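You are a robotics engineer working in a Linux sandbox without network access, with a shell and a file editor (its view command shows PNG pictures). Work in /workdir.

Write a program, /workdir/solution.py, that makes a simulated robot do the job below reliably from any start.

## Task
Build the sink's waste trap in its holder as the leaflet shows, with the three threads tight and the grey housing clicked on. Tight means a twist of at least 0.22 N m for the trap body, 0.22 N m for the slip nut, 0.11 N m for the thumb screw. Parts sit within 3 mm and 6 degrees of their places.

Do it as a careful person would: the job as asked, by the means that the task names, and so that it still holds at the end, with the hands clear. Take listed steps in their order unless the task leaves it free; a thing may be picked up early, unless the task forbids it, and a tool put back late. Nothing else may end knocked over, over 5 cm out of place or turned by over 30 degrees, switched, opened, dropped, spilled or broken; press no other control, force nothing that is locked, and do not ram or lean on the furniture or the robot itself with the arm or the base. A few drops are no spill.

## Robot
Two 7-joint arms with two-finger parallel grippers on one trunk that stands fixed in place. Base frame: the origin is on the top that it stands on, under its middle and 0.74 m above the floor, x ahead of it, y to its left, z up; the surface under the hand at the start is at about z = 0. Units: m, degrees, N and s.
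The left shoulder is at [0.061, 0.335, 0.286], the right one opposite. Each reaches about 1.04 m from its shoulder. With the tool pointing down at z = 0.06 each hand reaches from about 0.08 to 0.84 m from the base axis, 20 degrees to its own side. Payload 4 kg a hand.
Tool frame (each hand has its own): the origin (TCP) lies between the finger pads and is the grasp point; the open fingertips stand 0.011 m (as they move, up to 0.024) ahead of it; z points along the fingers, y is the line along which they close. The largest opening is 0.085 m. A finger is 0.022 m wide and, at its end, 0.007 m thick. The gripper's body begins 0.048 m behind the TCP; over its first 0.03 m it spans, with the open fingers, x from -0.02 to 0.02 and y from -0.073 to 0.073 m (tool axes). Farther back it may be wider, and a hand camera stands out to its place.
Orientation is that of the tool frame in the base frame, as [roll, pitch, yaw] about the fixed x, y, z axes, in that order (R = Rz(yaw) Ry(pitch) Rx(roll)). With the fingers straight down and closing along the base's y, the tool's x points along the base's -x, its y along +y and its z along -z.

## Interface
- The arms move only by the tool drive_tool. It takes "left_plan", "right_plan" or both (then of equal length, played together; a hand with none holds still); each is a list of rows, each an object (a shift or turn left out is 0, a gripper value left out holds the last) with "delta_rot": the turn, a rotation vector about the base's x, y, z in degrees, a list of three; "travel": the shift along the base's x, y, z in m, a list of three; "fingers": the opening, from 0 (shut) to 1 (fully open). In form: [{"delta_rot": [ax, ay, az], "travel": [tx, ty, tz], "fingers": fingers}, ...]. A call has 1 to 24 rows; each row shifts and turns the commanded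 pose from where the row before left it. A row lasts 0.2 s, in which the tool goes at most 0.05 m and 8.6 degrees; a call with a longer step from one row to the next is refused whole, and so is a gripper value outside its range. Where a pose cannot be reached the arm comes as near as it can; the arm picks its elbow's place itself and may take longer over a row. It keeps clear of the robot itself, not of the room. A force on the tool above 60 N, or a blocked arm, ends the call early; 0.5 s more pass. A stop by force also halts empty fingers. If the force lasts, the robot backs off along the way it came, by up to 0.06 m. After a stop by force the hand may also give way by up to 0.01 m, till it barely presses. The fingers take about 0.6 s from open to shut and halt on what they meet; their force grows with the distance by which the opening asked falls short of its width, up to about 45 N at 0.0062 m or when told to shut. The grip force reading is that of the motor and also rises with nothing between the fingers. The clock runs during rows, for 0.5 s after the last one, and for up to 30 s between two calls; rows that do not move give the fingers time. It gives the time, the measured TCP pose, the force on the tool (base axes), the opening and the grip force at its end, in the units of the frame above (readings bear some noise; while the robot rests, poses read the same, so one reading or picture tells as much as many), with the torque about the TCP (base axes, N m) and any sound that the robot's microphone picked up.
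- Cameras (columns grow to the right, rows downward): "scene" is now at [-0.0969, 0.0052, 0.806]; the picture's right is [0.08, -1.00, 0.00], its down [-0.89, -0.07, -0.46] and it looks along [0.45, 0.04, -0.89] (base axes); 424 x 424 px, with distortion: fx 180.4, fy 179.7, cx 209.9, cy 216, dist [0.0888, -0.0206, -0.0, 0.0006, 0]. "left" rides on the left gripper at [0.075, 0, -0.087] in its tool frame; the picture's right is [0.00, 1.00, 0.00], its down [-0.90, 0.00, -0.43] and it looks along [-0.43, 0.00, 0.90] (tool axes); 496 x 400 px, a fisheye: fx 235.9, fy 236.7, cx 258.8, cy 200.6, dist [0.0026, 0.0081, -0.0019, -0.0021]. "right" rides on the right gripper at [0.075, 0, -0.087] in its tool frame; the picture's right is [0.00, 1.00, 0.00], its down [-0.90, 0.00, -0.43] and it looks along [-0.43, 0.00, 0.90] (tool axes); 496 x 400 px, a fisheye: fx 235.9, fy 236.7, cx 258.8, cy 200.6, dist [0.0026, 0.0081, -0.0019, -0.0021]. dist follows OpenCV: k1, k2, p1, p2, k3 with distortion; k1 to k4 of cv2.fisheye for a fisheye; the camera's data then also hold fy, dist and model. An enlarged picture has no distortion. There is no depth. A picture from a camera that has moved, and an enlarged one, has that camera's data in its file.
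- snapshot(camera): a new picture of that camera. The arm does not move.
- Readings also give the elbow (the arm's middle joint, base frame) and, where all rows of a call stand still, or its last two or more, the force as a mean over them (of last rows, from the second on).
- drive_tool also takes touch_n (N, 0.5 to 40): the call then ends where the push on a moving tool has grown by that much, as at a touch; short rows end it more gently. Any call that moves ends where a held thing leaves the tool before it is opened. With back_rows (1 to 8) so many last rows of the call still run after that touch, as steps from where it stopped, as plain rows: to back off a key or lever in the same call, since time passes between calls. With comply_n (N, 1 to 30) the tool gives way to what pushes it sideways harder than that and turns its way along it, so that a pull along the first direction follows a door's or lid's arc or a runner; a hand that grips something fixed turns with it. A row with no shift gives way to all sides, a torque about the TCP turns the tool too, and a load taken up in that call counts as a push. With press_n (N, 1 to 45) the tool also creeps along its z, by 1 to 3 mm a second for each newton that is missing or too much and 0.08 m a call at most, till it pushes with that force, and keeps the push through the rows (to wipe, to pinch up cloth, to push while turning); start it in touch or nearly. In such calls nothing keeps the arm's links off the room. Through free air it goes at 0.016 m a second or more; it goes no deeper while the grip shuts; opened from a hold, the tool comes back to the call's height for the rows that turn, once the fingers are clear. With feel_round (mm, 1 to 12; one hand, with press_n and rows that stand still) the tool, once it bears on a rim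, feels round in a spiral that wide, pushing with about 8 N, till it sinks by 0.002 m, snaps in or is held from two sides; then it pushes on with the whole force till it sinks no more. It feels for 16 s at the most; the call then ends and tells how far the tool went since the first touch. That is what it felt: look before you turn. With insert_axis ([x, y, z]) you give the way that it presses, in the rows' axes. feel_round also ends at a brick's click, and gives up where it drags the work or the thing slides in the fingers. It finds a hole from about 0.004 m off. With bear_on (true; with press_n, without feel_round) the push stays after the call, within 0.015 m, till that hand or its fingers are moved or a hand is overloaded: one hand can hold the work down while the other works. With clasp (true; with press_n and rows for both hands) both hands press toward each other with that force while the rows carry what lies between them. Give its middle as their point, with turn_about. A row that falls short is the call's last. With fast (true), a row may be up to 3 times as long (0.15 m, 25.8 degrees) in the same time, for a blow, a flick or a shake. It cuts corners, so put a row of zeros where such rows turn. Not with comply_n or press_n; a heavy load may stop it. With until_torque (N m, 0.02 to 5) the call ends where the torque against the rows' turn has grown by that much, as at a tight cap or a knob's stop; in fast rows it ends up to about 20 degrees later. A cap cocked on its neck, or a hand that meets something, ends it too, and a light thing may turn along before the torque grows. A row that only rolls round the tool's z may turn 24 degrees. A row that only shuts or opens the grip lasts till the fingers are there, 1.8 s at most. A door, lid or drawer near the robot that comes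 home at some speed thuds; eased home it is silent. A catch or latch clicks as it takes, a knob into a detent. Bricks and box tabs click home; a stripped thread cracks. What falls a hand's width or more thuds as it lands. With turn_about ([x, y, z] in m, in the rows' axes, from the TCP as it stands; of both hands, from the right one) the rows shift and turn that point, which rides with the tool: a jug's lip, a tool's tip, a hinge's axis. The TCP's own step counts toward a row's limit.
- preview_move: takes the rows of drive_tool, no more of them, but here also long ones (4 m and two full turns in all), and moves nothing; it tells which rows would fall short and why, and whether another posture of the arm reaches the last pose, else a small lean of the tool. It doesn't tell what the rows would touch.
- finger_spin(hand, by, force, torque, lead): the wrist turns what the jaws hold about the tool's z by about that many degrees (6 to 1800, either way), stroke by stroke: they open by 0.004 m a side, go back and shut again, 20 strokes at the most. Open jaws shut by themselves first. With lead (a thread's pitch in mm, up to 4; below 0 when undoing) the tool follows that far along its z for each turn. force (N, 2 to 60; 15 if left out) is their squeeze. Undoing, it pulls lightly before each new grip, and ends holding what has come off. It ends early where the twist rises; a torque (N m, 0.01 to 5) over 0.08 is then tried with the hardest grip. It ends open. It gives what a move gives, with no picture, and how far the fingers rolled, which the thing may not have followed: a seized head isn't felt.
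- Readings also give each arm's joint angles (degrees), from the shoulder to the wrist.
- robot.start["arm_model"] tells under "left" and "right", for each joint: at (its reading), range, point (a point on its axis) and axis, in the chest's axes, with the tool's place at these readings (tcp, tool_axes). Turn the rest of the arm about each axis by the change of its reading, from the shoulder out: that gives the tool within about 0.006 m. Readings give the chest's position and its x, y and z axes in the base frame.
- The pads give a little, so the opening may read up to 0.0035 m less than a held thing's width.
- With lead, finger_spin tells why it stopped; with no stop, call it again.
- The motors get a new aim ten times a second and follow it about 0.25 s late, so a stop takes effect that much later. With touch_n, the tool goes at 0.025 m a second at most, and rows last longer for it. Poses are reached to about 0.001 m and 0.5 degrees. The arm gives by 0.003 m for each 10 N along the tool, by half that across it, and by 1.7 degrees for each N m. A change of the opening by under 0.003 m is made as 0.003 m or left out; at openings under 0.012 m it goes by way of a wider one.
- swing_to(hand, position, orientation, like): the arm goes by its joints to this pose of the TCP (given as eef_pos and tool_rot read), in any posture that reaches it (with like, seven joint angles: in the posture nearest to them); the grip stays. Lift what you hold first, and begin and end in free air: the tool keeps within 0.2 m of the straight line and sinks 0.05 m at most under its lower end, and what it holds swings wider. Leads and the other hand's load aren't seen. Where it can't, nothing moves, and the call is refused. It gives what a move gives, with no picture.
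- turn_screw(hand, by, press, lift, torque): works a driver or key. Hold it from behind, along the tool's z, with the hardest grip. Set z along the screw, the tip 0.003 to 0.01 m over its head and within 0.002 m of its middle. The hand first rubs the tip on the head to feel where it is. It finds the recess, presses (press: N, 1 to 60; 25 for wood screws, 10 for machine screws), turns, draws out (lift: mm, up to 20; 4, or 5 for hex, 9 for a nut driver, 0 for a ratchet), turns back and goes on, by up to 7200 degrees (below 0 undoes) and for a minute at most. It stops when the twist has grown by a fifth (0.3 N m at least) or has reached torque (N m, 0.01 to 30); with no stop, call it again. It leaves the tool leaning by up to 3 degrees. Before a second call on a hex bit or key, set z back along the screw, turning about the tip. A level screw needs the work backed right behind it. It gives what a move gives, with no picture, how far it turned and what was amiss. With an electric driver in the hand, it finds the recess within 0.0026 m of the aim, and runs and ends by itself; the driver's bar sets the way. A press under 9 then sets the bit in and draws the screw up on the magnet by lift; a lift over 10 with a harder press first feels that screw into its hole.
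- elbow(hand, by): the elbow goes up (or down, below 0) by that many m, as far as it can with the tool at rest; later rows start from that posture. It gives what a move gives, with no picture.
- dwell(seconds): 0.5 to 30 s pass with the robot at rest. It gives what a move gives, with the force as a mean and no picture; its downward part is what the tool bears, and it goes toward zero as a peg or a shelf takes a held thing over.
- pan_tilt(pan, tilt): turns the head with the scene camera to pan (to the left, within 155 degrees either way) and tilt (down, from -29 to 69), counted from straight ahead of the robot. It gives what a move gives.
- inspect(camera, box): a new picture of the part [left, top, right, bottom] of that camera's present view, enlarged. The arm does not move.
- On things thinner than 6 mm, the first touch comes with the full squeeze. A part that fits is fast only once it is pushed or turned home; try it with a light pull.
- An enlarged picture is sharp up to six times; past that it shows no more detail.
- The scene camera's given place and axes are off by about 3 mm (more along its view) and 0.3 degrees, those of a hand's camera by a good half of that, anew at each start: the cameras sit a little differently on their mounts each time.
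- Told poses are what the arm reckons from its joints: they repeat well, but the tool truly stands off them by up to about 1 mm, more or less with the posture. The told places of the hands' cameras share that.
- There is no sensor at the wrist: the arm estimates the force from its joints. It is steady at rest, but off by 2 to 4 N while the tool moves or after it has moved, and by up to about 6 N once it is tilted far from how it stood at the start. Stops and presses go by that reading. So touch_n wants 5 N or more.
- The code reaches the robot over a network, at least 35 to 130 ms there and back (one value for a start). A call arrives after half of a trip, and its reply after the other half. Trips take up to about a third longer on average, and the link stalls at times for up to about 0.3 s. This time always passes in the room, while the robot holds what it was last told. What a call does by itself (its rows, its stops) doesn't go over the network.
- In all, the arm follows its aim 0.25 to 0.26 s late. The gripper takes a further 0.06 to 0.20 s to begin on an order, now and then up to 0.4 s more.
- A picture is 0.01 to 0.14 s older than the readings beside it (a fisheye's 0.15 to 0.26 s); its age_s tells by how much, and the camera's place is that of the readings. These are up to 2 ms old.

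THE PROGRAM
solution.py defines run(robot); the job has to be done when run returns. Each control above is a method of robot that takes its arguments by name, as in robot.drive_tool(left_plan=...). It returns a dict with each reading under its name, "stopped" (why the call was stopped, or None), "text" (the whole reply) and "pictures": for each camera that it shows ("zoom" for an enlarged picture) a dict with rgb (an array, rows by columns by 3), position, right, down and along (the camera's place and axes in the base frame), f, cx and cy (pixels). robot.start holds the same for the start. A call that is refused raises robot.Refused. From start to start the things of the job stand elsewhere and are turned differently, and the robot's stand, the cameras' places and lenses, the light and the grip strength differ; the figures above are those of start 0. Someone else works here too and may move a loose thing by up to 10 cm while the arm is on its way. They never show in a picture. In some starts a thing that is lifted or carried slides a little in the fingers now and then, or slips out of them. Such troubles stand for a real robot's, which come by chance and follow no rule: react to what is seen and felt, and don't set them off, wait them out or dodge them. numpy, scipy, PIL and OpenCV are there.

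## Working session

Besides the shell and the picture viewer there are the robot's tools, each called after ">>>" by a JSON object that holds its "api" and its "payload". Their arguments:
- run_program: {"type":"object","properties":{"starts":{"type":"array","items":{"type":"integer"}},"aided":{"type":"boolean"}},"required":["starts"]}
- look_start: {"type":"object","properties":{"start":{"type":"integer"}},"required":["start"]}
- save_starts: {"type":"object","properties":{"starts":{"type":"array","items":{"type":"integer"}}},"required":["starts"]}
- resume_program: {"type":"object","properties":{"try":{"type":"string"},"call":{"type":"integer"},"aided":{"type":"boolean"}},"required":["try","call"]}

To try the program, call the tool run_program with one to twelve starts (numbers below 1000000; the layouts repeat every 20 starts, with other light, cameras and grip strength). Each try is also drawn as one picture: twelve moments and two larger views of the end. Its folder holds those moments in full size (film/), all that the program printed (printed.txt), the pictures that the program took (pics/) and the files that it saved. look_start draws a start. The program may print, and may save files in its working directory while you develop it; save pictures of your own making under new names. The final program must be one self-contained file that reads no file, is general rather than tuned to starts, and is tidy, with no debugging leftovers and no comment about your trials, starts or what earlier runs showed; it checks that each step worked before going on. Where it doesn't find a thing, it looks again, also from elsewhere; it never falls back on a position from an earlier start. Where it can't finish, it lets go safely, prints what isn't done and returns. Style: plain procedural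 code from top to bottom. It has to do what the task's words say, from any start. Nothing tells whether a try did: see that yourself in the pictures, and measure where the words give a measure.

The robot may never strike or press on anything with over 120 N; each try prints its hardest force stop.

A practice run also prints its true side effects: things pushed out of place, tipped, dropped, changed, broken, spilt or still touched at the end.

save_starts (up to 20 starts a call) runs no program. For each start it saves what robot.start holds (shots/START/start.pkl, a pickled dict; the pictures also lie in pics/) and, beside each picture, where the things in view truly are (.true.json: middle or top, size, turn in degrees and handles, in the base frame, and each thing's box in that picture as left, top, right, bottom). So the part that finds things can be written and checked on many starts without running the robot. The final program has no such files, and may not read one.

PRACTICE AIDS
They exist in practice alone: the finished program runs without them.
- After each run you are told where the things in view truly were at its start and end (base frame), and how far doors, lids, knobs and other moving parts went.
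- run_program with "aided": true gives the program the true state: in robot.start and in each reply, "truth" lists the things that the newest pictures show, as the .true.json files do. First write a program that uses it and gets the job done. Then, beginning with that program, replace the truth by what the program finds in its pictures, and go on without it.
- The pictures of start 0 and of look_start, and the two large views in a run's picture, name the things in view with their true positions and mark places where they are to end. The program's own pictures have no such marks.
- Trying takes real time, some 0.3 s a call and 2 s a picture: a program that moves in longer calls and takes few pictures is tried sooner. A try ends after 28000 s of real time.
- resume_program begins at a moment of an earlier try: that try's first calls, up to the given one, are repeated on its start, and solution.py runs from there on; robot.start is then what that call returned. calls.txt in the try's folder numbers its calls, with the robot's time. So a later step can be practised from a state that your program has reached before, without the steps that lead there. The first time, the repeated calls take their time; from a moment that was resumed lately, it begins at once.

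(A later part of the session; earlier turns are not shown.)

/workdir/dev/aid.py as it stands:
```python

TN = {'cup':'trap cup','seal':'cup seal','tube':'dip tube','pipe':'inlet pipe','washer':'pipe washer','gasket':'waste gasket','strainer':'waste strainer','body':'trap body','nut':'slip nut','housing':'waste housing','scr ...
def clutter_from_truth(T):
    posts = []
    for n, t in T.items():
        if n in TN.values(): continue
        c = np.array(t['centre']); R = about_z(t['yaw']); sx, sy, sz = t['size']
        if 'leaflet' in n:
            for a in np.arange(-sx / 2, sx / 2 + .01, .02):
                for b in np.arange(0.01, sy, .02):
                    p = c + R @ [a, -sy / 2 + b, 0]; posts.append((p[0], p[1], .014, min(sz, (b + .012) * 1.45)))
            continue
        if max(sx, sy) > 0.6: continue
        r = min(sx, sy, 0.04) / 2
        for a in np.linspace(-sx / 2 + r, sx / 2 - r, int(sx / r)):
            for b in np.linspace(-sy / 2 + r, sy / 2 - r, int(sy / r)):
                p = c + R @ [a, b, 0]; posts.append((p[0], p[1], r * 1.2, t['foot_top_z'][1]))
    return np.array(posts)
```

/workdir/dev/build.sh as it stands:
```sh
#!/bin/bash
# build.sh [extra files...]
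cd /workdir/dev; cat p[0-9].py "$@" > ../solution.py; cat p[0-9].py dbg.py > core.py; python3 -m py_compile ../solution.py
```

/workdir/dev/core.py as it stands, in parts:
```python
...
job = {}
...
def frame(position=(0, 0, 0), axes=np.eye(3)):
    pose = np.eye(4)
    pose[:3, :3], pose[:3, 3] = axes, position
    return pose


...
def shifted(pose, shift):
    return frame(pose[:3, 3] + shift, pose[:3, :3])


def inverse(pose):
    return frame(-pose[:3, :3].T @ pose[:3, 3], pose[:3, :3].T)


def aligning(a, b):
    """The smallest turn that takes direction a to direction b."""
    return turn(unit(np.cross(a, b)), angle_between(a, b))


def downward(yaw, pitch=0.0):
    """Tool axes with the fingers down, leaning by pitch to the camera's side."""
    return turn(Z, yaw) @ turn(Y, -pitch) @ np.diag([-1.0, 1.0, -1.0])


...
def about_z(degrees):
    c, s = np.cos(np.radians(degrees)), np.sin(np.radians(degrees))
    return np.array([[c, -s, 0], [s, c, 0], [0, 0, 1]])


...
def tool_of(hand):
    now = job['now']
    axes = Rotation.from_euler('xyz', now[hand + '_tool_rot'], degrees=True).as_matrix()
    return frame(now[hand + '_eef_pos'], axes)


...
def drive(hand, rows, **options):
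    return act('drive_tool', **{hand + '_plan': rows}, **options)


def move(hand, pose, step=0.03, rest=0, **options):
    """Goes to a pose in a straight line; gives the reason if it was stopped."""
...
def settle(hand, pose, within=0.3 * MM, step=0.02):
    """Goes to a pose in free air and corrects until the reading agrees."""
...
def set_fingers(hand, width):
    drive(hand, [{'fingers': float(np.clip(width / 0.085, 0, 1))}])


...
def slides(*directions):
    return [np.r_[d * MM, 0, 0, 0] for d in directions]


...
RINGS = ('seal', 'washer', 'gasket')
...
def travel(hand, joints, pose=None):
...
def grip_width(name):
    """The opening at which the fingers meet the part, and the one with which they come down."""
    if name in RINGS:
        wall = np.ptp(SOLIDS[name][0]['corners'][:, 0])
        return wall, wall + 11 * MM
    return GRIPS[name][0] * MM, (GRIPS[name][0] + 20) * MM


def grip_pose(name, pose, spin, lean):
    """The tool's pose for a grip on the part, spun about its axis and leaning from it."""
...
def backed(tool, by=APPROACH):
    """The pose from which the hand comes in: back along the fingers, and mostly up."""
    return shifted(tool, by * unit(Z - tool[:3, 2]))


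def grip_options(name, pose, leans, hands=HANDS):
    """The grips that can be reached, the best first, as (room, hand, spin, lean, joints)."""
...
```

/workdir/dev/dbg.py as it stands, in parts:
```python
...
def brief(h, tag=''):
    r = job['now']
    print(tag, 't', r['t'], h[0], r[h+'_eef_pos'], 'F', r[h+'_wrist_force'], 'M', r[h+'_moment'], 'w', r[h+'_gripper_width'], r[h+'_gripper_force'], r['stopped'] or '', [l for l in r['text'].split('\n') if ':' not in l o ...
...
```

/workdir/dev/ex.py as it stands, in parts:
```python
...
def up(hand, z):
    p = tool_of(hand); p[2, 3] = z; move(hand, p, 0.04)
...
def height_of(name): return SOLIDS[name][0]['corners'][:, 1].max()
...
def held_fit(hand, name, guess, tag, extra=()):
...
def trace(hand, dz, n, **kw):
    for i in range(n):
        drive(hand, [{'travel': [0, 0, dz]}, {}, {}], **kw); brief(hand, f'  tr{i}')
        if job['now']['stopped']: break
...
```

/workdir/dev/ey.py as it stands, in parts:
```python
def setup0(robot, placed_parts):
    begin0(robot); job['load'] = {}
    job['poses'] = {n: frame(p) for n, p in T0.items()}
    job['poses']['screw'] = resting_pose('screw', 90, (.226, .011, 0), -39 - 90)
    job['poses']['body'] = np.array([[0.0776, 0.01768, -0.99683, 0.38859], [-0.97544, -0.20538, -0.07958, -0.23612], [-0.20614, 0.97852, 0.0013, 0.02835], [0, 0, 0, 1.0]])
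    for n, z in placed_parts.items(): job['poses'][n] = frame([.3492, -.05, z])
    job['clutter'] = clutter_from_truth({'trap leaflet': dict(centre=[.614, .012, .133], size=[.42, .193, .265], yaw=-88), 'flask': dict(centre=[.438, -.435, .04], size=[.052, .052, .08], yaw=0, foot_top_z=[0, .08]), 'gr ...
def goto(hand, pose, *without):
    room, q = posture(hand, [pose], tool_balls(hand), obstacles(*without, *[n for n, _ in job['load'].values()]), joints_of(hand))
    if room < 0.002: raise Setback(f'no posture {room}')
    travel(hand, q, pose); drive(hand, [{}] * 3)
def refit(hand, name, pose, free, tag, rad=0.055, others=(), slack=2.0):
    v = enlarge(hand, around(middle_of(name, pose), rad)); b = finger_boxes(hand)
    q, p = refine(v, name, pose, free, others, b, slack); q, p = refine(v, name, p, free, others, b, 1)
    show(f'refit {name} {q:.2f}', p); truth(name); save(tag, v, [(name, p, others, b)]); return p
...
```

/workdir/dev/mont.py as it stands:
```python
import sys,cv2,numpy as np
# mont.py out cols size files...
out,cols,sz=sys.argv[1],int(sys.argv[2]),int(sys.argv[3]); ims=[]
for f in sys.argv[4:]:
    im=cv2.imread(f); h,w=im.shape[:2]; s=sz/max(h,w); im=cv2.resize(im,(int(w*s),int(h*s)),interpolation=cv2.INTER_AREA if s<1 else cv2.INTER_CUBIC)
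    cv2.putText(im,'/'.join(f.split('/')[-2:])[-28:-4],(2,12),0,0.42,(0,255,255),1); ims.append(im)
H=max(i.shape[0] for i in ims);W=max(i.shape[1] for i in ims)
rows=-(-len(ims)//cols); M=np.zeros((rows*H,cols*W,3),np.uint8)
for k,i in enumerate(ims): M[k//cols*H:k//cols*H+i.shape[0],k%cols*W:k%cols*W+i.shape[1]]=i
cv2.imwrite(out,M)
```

>>> {"api": "resume_program", "payload": {"try": "017_start0", "call": 169, "aided": true}}

```text
start 0: the program crashed; ended at 311 s after 13 calls; force stops 0; side effects: trap body is still touched; picture: runs/025_start0/film.png
truly, at the start (base frame, m): trap cup middle [0.138, -0.062, 0.031], turned -163.0 degrees; cup seal middle [0.265, 0.089, 0.011], turned -92.0 degrees; dip tube middle [0.24, -0.087, 0.03], turned 105.0 degrees; inlet pipe middle [0.341, 0.14, 0.048], turned -9.0 degrees; pipe washer middle [0.35, 0.086, 0.012], turned -92.0 degrees; waste gasket middle [0.435, 0.083, 0.011], turned -92.0 degrees; waste strainer middle [0.439, -0.132, 0.006], turned 93.0 degrees; trap body middle [0.347, -0.256, 0.025], turned -86.0 degrees; slip nut middle [0.173, 0.11, 0.012], turned 148.0 degrees; waste housing middle [0.451, 0.243, 0.023], turned -177.0 degrees; thumb screw middle [0.226, 0.011, 0.01], turned -39.0 degrees; trap leaflet middle [0.614, 0.012, 0.133], turned -88.0 degrees; seal rest middle [0.35, 0.086, 0.005], turned -92.0 degrees; soap grate middle [0.378, -0.355, 0.007], turned -86.0 degrees; short flask middle [0.438, -0.435, 0.04], turned -90.0 degrees; screw block middle [0.288, 0.265, 0.011], turned -90.0 degrees
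truly, at the end (base frame, m): trap cup middle [0.349, -0.05, 0.043], turned 90.0 degrees; cup seal middle [0.348, -0.049, 0.059], turned -93.0 degrees; dip tube middle [0.349, -0.05, 0.067], turned 105.0 degrees; inlet pipe middle [0.341, 0.14, 0.048], turned -9.0 degrees; pipe washer middle [0.35, 0.086, 0.012], turned -92.0 degrees; waste gasket middle [0.435, 0.083, 0.011], turned -92.0 degrees; waste strainer middle [0.439, -0.132, 0.006], turned 93.0 degrees; trap body middle [0.287, -0.225, 0.054], turned 1.0 degrees; slip nut middle [0.173, 0.11, 0.012], turned 148.0 degrees; waste housing middle [0.451, 0.243, 0.023], turned -177.0 degrees; thumb screw middle [0.226, 0.011, 0.01], turned -39.0 degrees; soap grate middle [0.378, -0.355, 0.007], turned -86.0 degrees; black collar middle [0.258, -0.435, 0.013], turned -90.0 degrees; short flask middle [0.438, -0.435, 0.04], turned -90.0 degrees; soap block middle [0.443, -0.535, 0.014], turned -6.0 degrees; bamboo tray middle [0.308, 0.75, 0.018], turned -90.0 degrees
None
0 None t 302.8 r [0.2913, -0.2387, 0.0989] F [-0.9, -2.0, -1.3] M [0.4, -0.21, -0.12] w 0.04 43.3  []
   0.63 [52.2   0.16 68.5 ] axis [-0.694  0.003 -0.719] yaw 96.7
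   TRUE trap body [0.307, -0.195, 0.085] 1.0 90 [0.048, 0.122]
1 None t 304.4 r [0.2713, -0.2689, 0.0675] F [-0.6, -1.7, 0.0] M [0.25, -0.03, 0.03] w 0.04 43.6  []
   0.64 [52.77  0.11 68.42] axis [-0.697  0.002 -0.717] yaw 97.8
   TRUE trap body [0.287, -0.224, 0.054] 1.0 90 [0.017, 0.091]
2 None t 305.9 r [0.2911, -0.2384, 0.0981] F [-1.1, -2.3, -0.2] M [0.14, -0.25, -0.24] w 0.04 43.9  []
   0.63 [52.15  0.26 68.32] axis [-0.695  0.003 -0.719] yaw 96.9
   TRUE trap body [0.306, -0.194, 0.084] 1.0 90 [0.047, 0.121]
3 None t 307.4 r [0.2714, -0.2689, 0.0677] F [1.2, -1.0, -1.0] M [0.18, 0.17, 0.17] w 0.04 43.7  []
   0.63 [52.52  0.12 68.48] axis [-0.696  0.002 -0.718] yaw 97.8
   TRUE trap body [0.287, -0.225, 0.054] 1.0 90 [0.017, 0.091]
4 None t 308.9 r [0.2917, -0.2389, 0.0976] F [0.5, -1.6, -0.1] M [0.09, -0.12, -0.01] w 0.04 44.2  []
   0.64 [51.82  0.09 68.3 ] axis [-0.694  0.001 -0.72 ] yaw 97.0
   TRUE trap body [0.307, -0.195, 0.084] 1.0 90 [0.047, 0.121]
5 None t 310.5 r [0.2714, -0.2692, 0.0678] F [0.7, -3.0, -1.2] M [0.49, 0.1, 0.12] w 0.04 43.9  []
   0.65 [52.62  0.01 68.43] axis [-0.697  0.001 -0.717] yaw 97.8
   TRUE trap body [0.287, -0.225, 0.054] 1.0 90 [0.017, 0.091]
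Traceback (most recent call last):
  File "solution.py", line 1069, in run
    try: swing(hand, solve_arm(hand, tg, near=joints_of(hand)), tg); drive(hand, [{}] * 2)
         ~~~~~^^^^^^^^^^^^^^^^^^^^^^^^^^^^^^^^^^^^^^^^^^^^^^^^^^^^^
  File "solution.py", line 300, in swing
    orientation=angles.tolist(), like=joints.tolist())['stopped']
                                      ^^^^^^^^^^^^^
AttributeError: 'NoneType' object has no attribute 'tolist'
```

```bash
cd /workdir; cat runs/025_start0/printed.txt | cut -c1-260
```

```text
None
0 None t 302.8 r [0.2913, -0.2387, 0.0989] F [-0.9, -2.0, -1.3] M [0.4, -0.21, -0.12] w 0.04 43.3  []
   0.63 [52.2   0.16 68.5 ] axis [-0.694  0.003 -0.719] yaw 96.7
   TRUE trap body [0.307, -0.195, 0.085] 1.0 90 [0.048, 0.122]
1 None t 304.4 r [0.2713, -0.2689, 0.0675] F [-0.6, -1.7, 0.0] M [0.25, -0.03, 0.03] w 0.04 43.6  []
   0.64 [52.77  0.11 68.42] axis [-0.697  0.002 -0.717] yaw 97.8
   TRUE trap body [0.287, -0.224, 0.054] 1.0 90 [0.017, 0.091]
2 None t 305.9 r [0.2911, -0.2384, 0.0981] F [-1.1, -2.3, -0.2] M [0.14, -0.25, -0.24] w 0.04 43.9  []
   0.63 [52.15  0.26 68.32] axis [-0.695  0.003 -0.719] yaw 96.9
   TRUE trap body [0.306, -0.194, 0.084] 1.0 90 [0.047, 0.121]
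3 None t 307.4 r [0.2714, -0.2689, 0.0677] F [1.2, -1.0, -1.0] M [0.18, 0.17, 0.17] w 0.04 43.7  []
   0.63 [52.52  0.12 68.48] axis [-0.696  0.002 -0.718] yaw 97.8
   TRUE trap body [0.287, -0.225, 0.054] 1.0 90 [0.017, 0.091]
4 None t 308.9 r [0.2917, -0.2389, 0.0976] F [0.5, -1.6, -0.1] M [0.09, -0.12, -0.01] w 0.04 44.2  []
   0.64 [51.82  0.09 68.3 ] axis [-0.694  0.001 -0.72 ] yaw 97.0
   TRUE trap body [0.307, -0.195, 0.084] 1.0 90 [0.047, 0.121]
5 None t 310.5 r [0.2714, -0.2692, 0.0678] F [0.7, -3.0, -1.2] M [0.49, 0.1, 0.12] w 0.04 43.9  []
   0.65 [52.62  0.01 68.43] axis [-0.697  0.001 -0.717] yaw 97.8
   TRUE trap body [0.287, -0.225, 0.054] 1.0 90 [0.017, 0.091]
Traceback (most recent call last):
  File "solution.py", line 1069, in run
    try: swing(hand, solve_arm(hand, tg, near=joints_of(hand)), tg); drive(hand, [{}] * 2)
         ~~~~~^^^^^^^^^^^^^^^^^^^^^^^^^^^^^^^^^^^^^^^^^^^^^^^^^^^^^
  File "solution.py", line 300, in swing
    orientation=angles.tolist(), like=joints.tolist())['stopped']
                                      ^^^^^^^^^^^^^
AttributeError: 'NoneType' object has no attribute 'tolist'
```

```bash
cd /workdir/dev
cat >> ey.py <<'E'
AX = np.array([.3487, -.0504, 0.0007])
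def take(name, hand='left'):
    pose = job['poses'][name]; w, wo = grip_width(name)
    room, hand, spin, lean, q = grip_options(name, pose, (0,), [hand])[0]; print('take', name, room, spin)
    set_fingers(hand, wo); travel(hand, q, backed(grip_pose(name, pose, spin, 0))); drive(hand, [{}] * 3)
    pose = refit(hand, name, pose, slides(X, Y, Z), name + '_pre', rad=max(0.036, height_of(name) * .55))
    if name not in RINGS: pose[2, 3] = job['poses'][name][2, 3]
    settle(hand, grip_pose(name, pose, spin, 0)); brief(hand, 'at'); set_fingers(hand, max(0, w - 0.008)); brief(hand, 'grip')
    held = inverse(tool_of(hand)) @ pose; job['load'][hand] = name, held
    print(move(hand, shifted(tool_of(hand), 0.05 * Z), 0.015, rest=2))
    return held
def bring(name, held, z, below, hand='left', gap=0.002, yaw=0):
    R = downward(yaw); seat = AX + z * Z
    p = frame(seat - R @ held[:3, 3], R)
    goto(hand, shifted(p, 0.035 * Z)); move(hand, shifted(p, 0.012 * Z), 0.01, rest=3)
    held, (tg,) = held_fit(hand, name, held, name + '_hover', [(below, job['poses'][below])])
    now = tool_of(hand) @ held; s = frame([*tg[:2, 3], seat[2]], aligning(now[:3, 2], Z) @ now[:3, :3])
    settle(hand, shifted(s, gap * Z) @ inverse(held)); brief(hand, 'hover')
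    return held, s
def leave(name, z, below, hand='left', rise=0.05):
    set_fingers(hand, grip_width(name)[1]); job['load'] = {}; brief(hand, 'open')
    move(hand, shifted(tool_of(hand), rise * Z), 0.02, rest=3)
    job['poses'][name] = refit(hand, name, frame(AX + z * Z), slides(X, Y, Z), name + '_on', rad=max(0.04, height_of(name) * .6), others=[(b, job['poses'][b]) for b in below])
E
cat > e20.py <<'E'
def run(robot):
    setup0(robot, {'cup': .012, 'seal': .0573, 'tube': .037, 'body': .061}); h = 'left'
    job['poses']['body'] = frame(AX + .061 * Z, about_z(39))
    up('right', 0.22)
    held = take('pipe')
    held, s = bring('pipe', held, .143, 'body')
    trace(h, -0.004, 16, touch_n=6)
    z = (tool_of(h) @ held)[2, 3]; print('pipe z', z)
    leave('pipe', z, ['body']); top = job['poses']['pipe'][2, 3] + .096
    held = take('washer')
    held, s = bring('washer', held, top, 'pipe', gap=0.003)
    trace(h, -0.001, 3, touch_n=6)
    leave('washer', .143, ['body', 'pipe'], rise=0.02)
E
./build.sh dbg.py ex.py aid.py ey.py e20.py
```

```text
(no output)
```

>>> {"api": "resume_program", "payload": {"try": "021_start0", "call": 223, "aided": true}}

```text
start 0: the program ran to its end; ended at 571 s after 67 calls; force stops 0; side effects: none; picture: runs/026_start0/film.png
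truly, at the start (base frame, m): trap cup middle [0.138, -0.062, 0.031], turned -163.0 degrees; cup seal middle [0.265, 0.089, 0.011], turned -92.0 degrees; dip tube middle [0.24, -0.087, 0.03], turned 105.0 degrees; inlet pipe middle [0.341, 0.14, 0.048], turned -9.0 degrees; pipe washer middle [0.35, 0.086, 0.012], turned -92.0 degrees; waste gasket middle [0.435, 0.083, 0.011], turned -92.0 degrees; waste strainer middle [0.439, -0.132, 0.006], turned 93.0 degrees; trap body middle [0.347, -0.256, 0.025], turned -86.0 degrees; slip nut middle [0.173, 0.11, 0.012], turned 148.0 degrees; waste housing middle [0.451, 0.243, 0.023], turned -177.0 degrees; thumb screw middle [0.226, 0.011, 0.01], turned -39.0 degrees; trap leaflet middle [0.614, 0.012, 0.133], turned -88.0 degrees; seal rest middle [0.35, 0.086, 0.005], turned -92.0 degrees; soap grate middle [0.378, -0.355, 0.007], turned -86.0 degrees; short flask middle [0.438, -0.435, 0.04], turned -90.0 degrees; screw block middle [0.288, 0.265, 0.011], turned -90.0 degrees
truly, at the end (base frame, m): trap cup middle [0.348, -0.05, 0.043], turned 88.0 degrees; cup seal middle [0.348, -0.05, 0.059], turned -95.0 degrees; dip tube middle [0.348, -0.05, 0.067], turned 103.0 degrees; inlet pipe middle [0.348, -0.05, 0.145], turned -70.0 degrees; pipe washer middle [0.348, -0.051, 0.189], turned -137.0 degrees; waste gasket middle [0.435, 0.083, 0.011], turned -92.0 degrees; waste strainer middle [0.439, -0.132, 0.006], turned 93.0 degrees; trap body middle [0.361, -0.039, 0.102], turned 39.0 degrees; slip nut middle [0.173, 0.11, 0.012], turned 148.0 degrees; waste housing middle [0.451, 0.243, 0.023], turned -177.0 degrees; thumb screw middle [0.226, 0.011, 0.01], turned -39.0 degrees; seal rest middle [0.35,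 0.086, 0.005], turned -92.0 degrees; trap leaflet middle [0.614, 0.012, 0.133], turned -88.0 degrees; stone stand middle [0.323, -0.632, 0.011], turned -90.0 degrees; screw block middle [0.288, 0.265, 0.011], turned -90.0 degrees; soap grate middle [0.378, -0.355, 0.007], turned -86.0 degrees
[0.19, -0.34, -0.22] w 0.0314 43.5  []
  tr7 t 526.1 l [0.3469, -0.0499, 0.206] F [-1.0, -2.1, -0.7] M [0.38, -0.08, -0.14] w 0.0314 44.2  []
  tr8 t 527.3 l [0.347, -0.05, 0.2018] F [0.0, -1.1, -0.1] M [0.17, 0.17, -0.12] w 0.0314 43.6  []
  tr9 t 528.5 l [0.3468, -0.0497, 0.1986] F [-1.7, -0.1, -0.8] M [0.02, -0.09, -0.03] w 0.0314 43.9  []
  tr10 t 529.6 l [0.3469, -0.0497, 0.1943] F [0.3, -2.5, -0.9] M [0.31, 0.24, -0.08] w 0.0314 43.6  []
  tr11 t 530.8 l [0.3468, -0.0497, 0.19] F [-0.7, -1.2, 0.2] M [0.19, 0.07, -0.04] w 0.0314 43.9  []
  tr12 t 531.9 l [0.347, -0.05, 0.1899] F [-0.7, -0.3, 0.7] M [0.1, 0.15, -0.02] w 0.0314 43.8 stopped in row 3 (left hand): the force on the tool changed by as much as was asked; the commanded pose now lies on the row's line, as far along as the tool got ["stopped in row 3 (left hand): the force on the tool changed by as much as was asked; the commanded pose now lies on the row's line, as far along as the tool got"]
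pipe z 0.09709880030309458
open t 533.1 l [0.347, -0.05, 0.1898] F [-0.5, -0.5, 0.3] M [0.1, 0.12, -0.01] w 0.0525 0.0  []
refit pipe 0.82 [348.47 -51.11  97.5 ] axis [0. 0. 1.] yaw 0.0
   TRUE inlet pipe [0.348, -0.051, 0.145] -69.0 0 [0.097, 0.193]
take washer 0.025 45
refit washer 0.89 [350.45  84.88   9.45] axis [0. 0. 1.] yaw 0.0
   TRUE pipe washer [0.35, 0.086, 0.012] -92.0 0 [0.009, 0.015]
at t 549.4 l [0.3384, 0.0973, 0.0338] F [-2.1, -2.5, 0.7] M [0.37, -0.13, -0.08] w 0.0144 0.1  []
grip t 550.8 l [0.3384, 0.0973, 0.0338] F [-2.3, -2.7, 0.2] M [0.43, -0.17, -0.07] w 0.007 45.1  []
None
held washer 0.71 in tool [ -1.43 -17.61  24.07] axis [ 0.272  0.068 -0.96 ] yaw -133.8
   world [349.84 -51.46 206.86] axis [-0.271  0.071  0.96 ] yaw -46.5
   TRUE pipe washer [0.348, -0.05, 0.21] -138.0 1 [0.206, 0.213]
   target pipe 0.68 [348.38 -51.37  97.5 ] axis [0. 0. 1.] yaw 0.0
hover t 564.7 l [0.3536, -0.0354, 0.2218] F [-1.7, -0.3, 1.8] M [0.11, -0.12, -0.14] w 0.007 45.3  []
  tr0 t 565.9 l [0.3537, -0.0355, 0.2215] F [-1.9, 0.1, 2.5] M [0.02, -0.15, -0.13] w 0.007 44.8  []
  tr1 t 567.1 l [0.3538, -0.0355, 0.2195] F [0.5, -0.9, -0.1] M [0.28, 0.14, -0.08] w 0.007 45.1  []
  tr2 t 568.2 l [0.354, -0.0356, 0.2193] F [0.7, -0.6, 1.0] M [0.23, 0.13, -0.09] w 0.007 44.5  []
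open t 569.6 l [0.3543, -0.0354, 0.2198] F [-1.1, -0.1, 2.9] M [0.15, -0.13, -0.11] w 0.0148 0.0  []
refit washer 0.72 [347.87 -50.75 141.73] axis [0. 0. 1.] yaw 0.0
   TRUE pipe washer [0.348, -0.051, 0.189] -137.0 19 [0.178, 0.201]
```

```bash
cd /workdir/runs/026_start0; cut -c1-170 printed.txt; tail -1 calls.txt; python3 ../../dev/mont.py /tmp/m.png 3 496 pipe_pre.png pipe_hover.png pipe_on.png washer_pre.png washer_hover.png washer_on.png
```

```text
take pipe 0.025 60
refit pipe 0.84 [341.33 139.31   0.13] axis [0. 0. 1.] yaw 0.0
   TRUE inlet pipe [0.341, 0.14, 0.048] -9.0 0 [0.0, 0.096]
at t 498.2 l [0.3414, 0.1392, 0.0929] F [-0.5, -0.1, -0.6] M [0.01, 0.09, -0.09] w 0.0522 0.2  []
grip t 499.9 l [0.3416, 0.1391, 0.0932] F [-0.5, 0.1, 0.0] M [-0.05, 0.07, -0.06] w 0.0314 44.0  []
None
held pipe 0.75 in tool [-1.21 -0.76 92.81] axis [-0.    -0.003 -1.   ] yaw -119.9
   world [349.76 -51.17 155.79] axis [-0.002 -0.003  1.   ] yaw -60.3
   TRUE inlet pipe [0.349, -0.051, 0.204] -69.0 0 [0.155, 0.252]
   target body 0.63 [347.74 -50.94  61.7 ] axis [0. 0. 1.] yaw 39.0
hover t 516.7 l [0.3466, -0.0495, 0.2383] F [-0.9, -1.1, -1.1] M [0.27, -0.06, -0.09] w 0.0314 43.6  []
  tr0 t 517.9 l [0.3465, -0.0497, 0.2337] F [1.1, -0.8, -1.4] M [0.22, 0.27, -0.09] w 0.0314 43.8  []
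  tr1 t 519.1 l [0.3466, -0.0495, 0.23] F [-0.6, -1.4, 0.9] M [0.39, 0.03, -0.08] w 0.0314 44.0  []
  tr2 t 520.2 l [0.3465, -0.0496, 0.226] F [-2.2, -0.8, 1.1] M [0.22, -0.3, 0.09] w 0.0314 43.9  []
  tr3 t 521.4 l [0.3466, -0.0498, 0.2221] F [-0.8, -0.5, 0.0] M [0.06, 0.02, -0.11] w 0.0314 44.4  []
  tr4 t 522.6 l [0.3467, -0.0498, 0.2181] F [-1.2, -0.5, -0.3] M [0.11, -0.1, -0.16] w 0.0314 43.4  []
  tr5 t 523.8 l [0.3469, -0.05, 0.2139] F [-0.6, -2.6, -1.4] M [0.47, 0.0, -0.23] w 0.0314 43.4  []
  tr6 t 524.9 l [0.347, -0.05, 0.2096] F [-2.7, -1.1, -1.6] M [0.19, -0.34, -0.22] w 0.0314 43.5  []
  tr7 t 526.1 l [0.3469, -0.0499, 0.206] F [-1.0, -2.1, -0.7] M [0.38, -0.08, -0.14] w 0.0314 44.2  []
  tr8 t 527.3 l [0.347, -0.05, 0.2018] F [0.0, -1.1, -0.1] M [0.17, 0.17, -0.12] w 0.0314 43.6  []
  tr9 t 528.5 l [0.3468, -0.0497, 0.1986] F [-1.7, -0.1, -0.8] M [0.02, -0.09, -0.03] w 0.0314 43.9  []
  tr10 t 529.6 l [0.3469, -0.0497, 0.1943] F [0.3, -2.5, -0.9] M [0.31, 0.24, -0.08] w 0.0314 43.6  []
  tr11 t 530.8 l [0.3468, -0.0497, 0.19] F [-0.7, -1.2, 0.2] M [0.19, 0.07, -0.04] w 0.0314 43.9  []
  tr12 t 531.9 l [0.347, -0.05, 0.1899] F [-0.7, -0.3, 0.7] M [0.1, 0.15, -0.02] w 0.0314 43.8 stopped in row 3 (left hand): the force on the tool changed by as much as w
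pipe z 0.09709880030309458
open t 533.1 l [0.347, -0.05, 0.1898] F [-0.5, -0.5, 0.3] M [0.1, 0.12, -0.01] w 0.0525 0.0  []
refit pipe 0.82 [348.47 -51.11  97.5 ] axis [0. 0. 1.] yaw 0.0
   TRUE inlet pipe [0.348, -0.051, 0.145] -69.0 0 [0.097, 0.193]
take washer 0.025 45
refit washer 0.89 [350.45  84.88   9.45] axis [0. 0. 1.] yaw 0.0
   TRUE pipe washer [0.35, 0.086, 0.012] -92.0 0 [0.009, 0.015]
at t 549.4 l [0.3384, 0.0973, 0.0338] F [-2.1, -2.5, 0.7] M [0.37, -0.13, -0.08] w 0.0144 0.1  []
grip t 550.8 l [0.3384, 0.0973, 0.0338] F [-2.3, -2.7, 0.2] M [0.43, -0.17, -0.07] w 0.007 45.1  []
None
held washer 0.71 in tool [ -1.43 -17.61  24.07] axis [ 0.272  0.068 -0.96 ] yaw -133.8
   world [349.84 -51.46 206.86] axis [-0.271  0.071  0.96 ] yaw -46.5
   TRUE pipe washer [0.348, -0.05, 0.21] -138.0 1 [0.206, 0.213]
   target pipe 0.68 [348.38 -51.37  97.5 ] axis [0. 0. 1.] yaw 0.0
hover t 564.7 l [0.3536, -0.0354, 0.2218] F [-1.7, -0.3, 1.8] M [0.11, -0.12, -0.14] w 0.007 45.3  []
  tr0 t 565.9 l [0.3537, -0.0355, 0.2215] F [-1.9, 0.1, 2.5] M [0.02, -0.15, -0.13] w 0.007 44.8  []
  tr1 t 567.1 l [0.3538, -0.0355, 0.2195] F [0.5, -0.9, -0.1] M [0.28, 0.14, -0.08] w 0.007 45.1  []
  tr2 t 568.2 l [0.354, -0.0356, 0.2193] F [0.7, -0.6, 1.0] M [0.23, 0.13, -0.09] w 0.007 44.5  []
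open t 569.6 l [0.3543, -0.0354, 0.2198] F [-1.1, -0.1, 2.9] M [0.15, -0.13, -0.11] w 0.0148 0.0  []
refit washer 0.72 [347.87 -50.75 141.73] axis [0. 0. 1.] yaw 0.0
   TRUE pipe washer [0.348, -0.051, 0.189] -137.0 19 [0.178, 0.201]
290 571.1 s inspect
```

View /tmp/m.png

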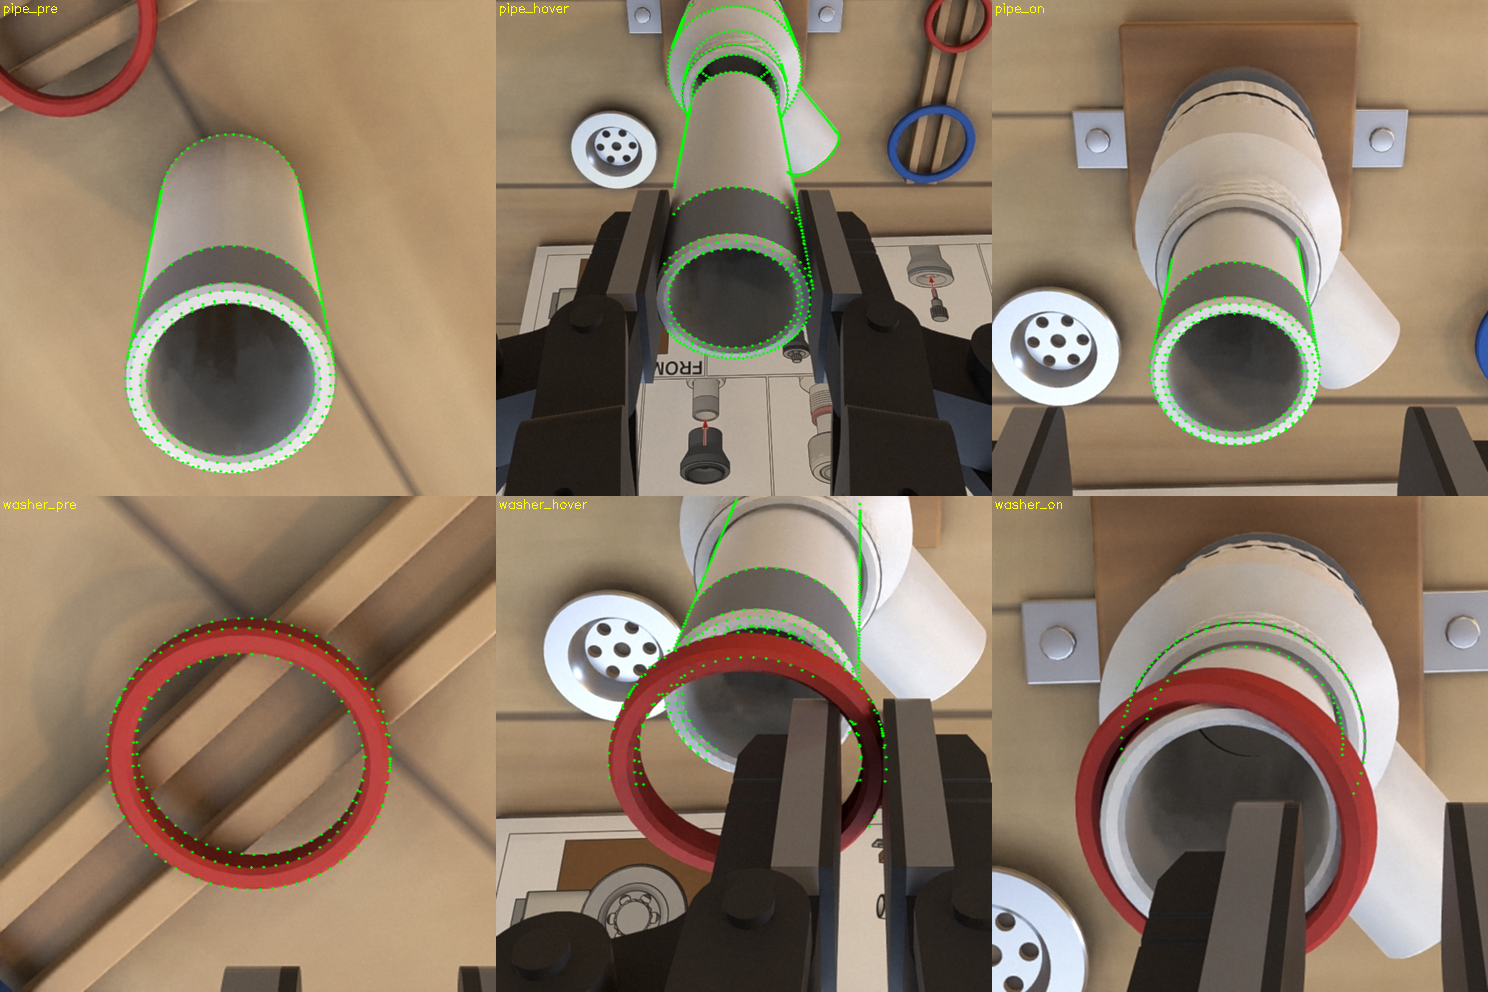

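```bash
cd /workdir; ls; ls dev; cat build.sh dev/build.sh 2>/dev/null; wc -l dev/p*.py
```

```text
__pycache__
dev
pics
runs
shots
solution.py
start0
tab.py
aid.py
build.sh
c1.py
c2.py
c3.py
core.py
dbg.py
e1.py
e10.py
e11.py
e13.py
e14.py
e15.py
e16.py
e17.py
e18.py
e19.py
e2.py
e20.py
e3.py
e4.py
e5.py
e6.py
e7.py
e8.py
e9.py
ex.py
ey.py
g1.py
g2.py
g3.py
g4.py
grid.py
k0.py
lib0.py
mont.py
mount0_left.npy
mount0_right.npy
p1.py
p2.py
p3.py
p4.py
t1.py
t2.py
#!/bin/bash
# build.sh [extra files...]
cd /workdir/dev; cat p[0-9].py "$@" > ../solution.py; cat p[0-9].py dbg.py > core.py; python3 -m py_compile ../solution.py
  303 dev/p1.py
  260 dev/p2.py
   92 dev/p3.py
  240 dev/p4.py
  895 total
```

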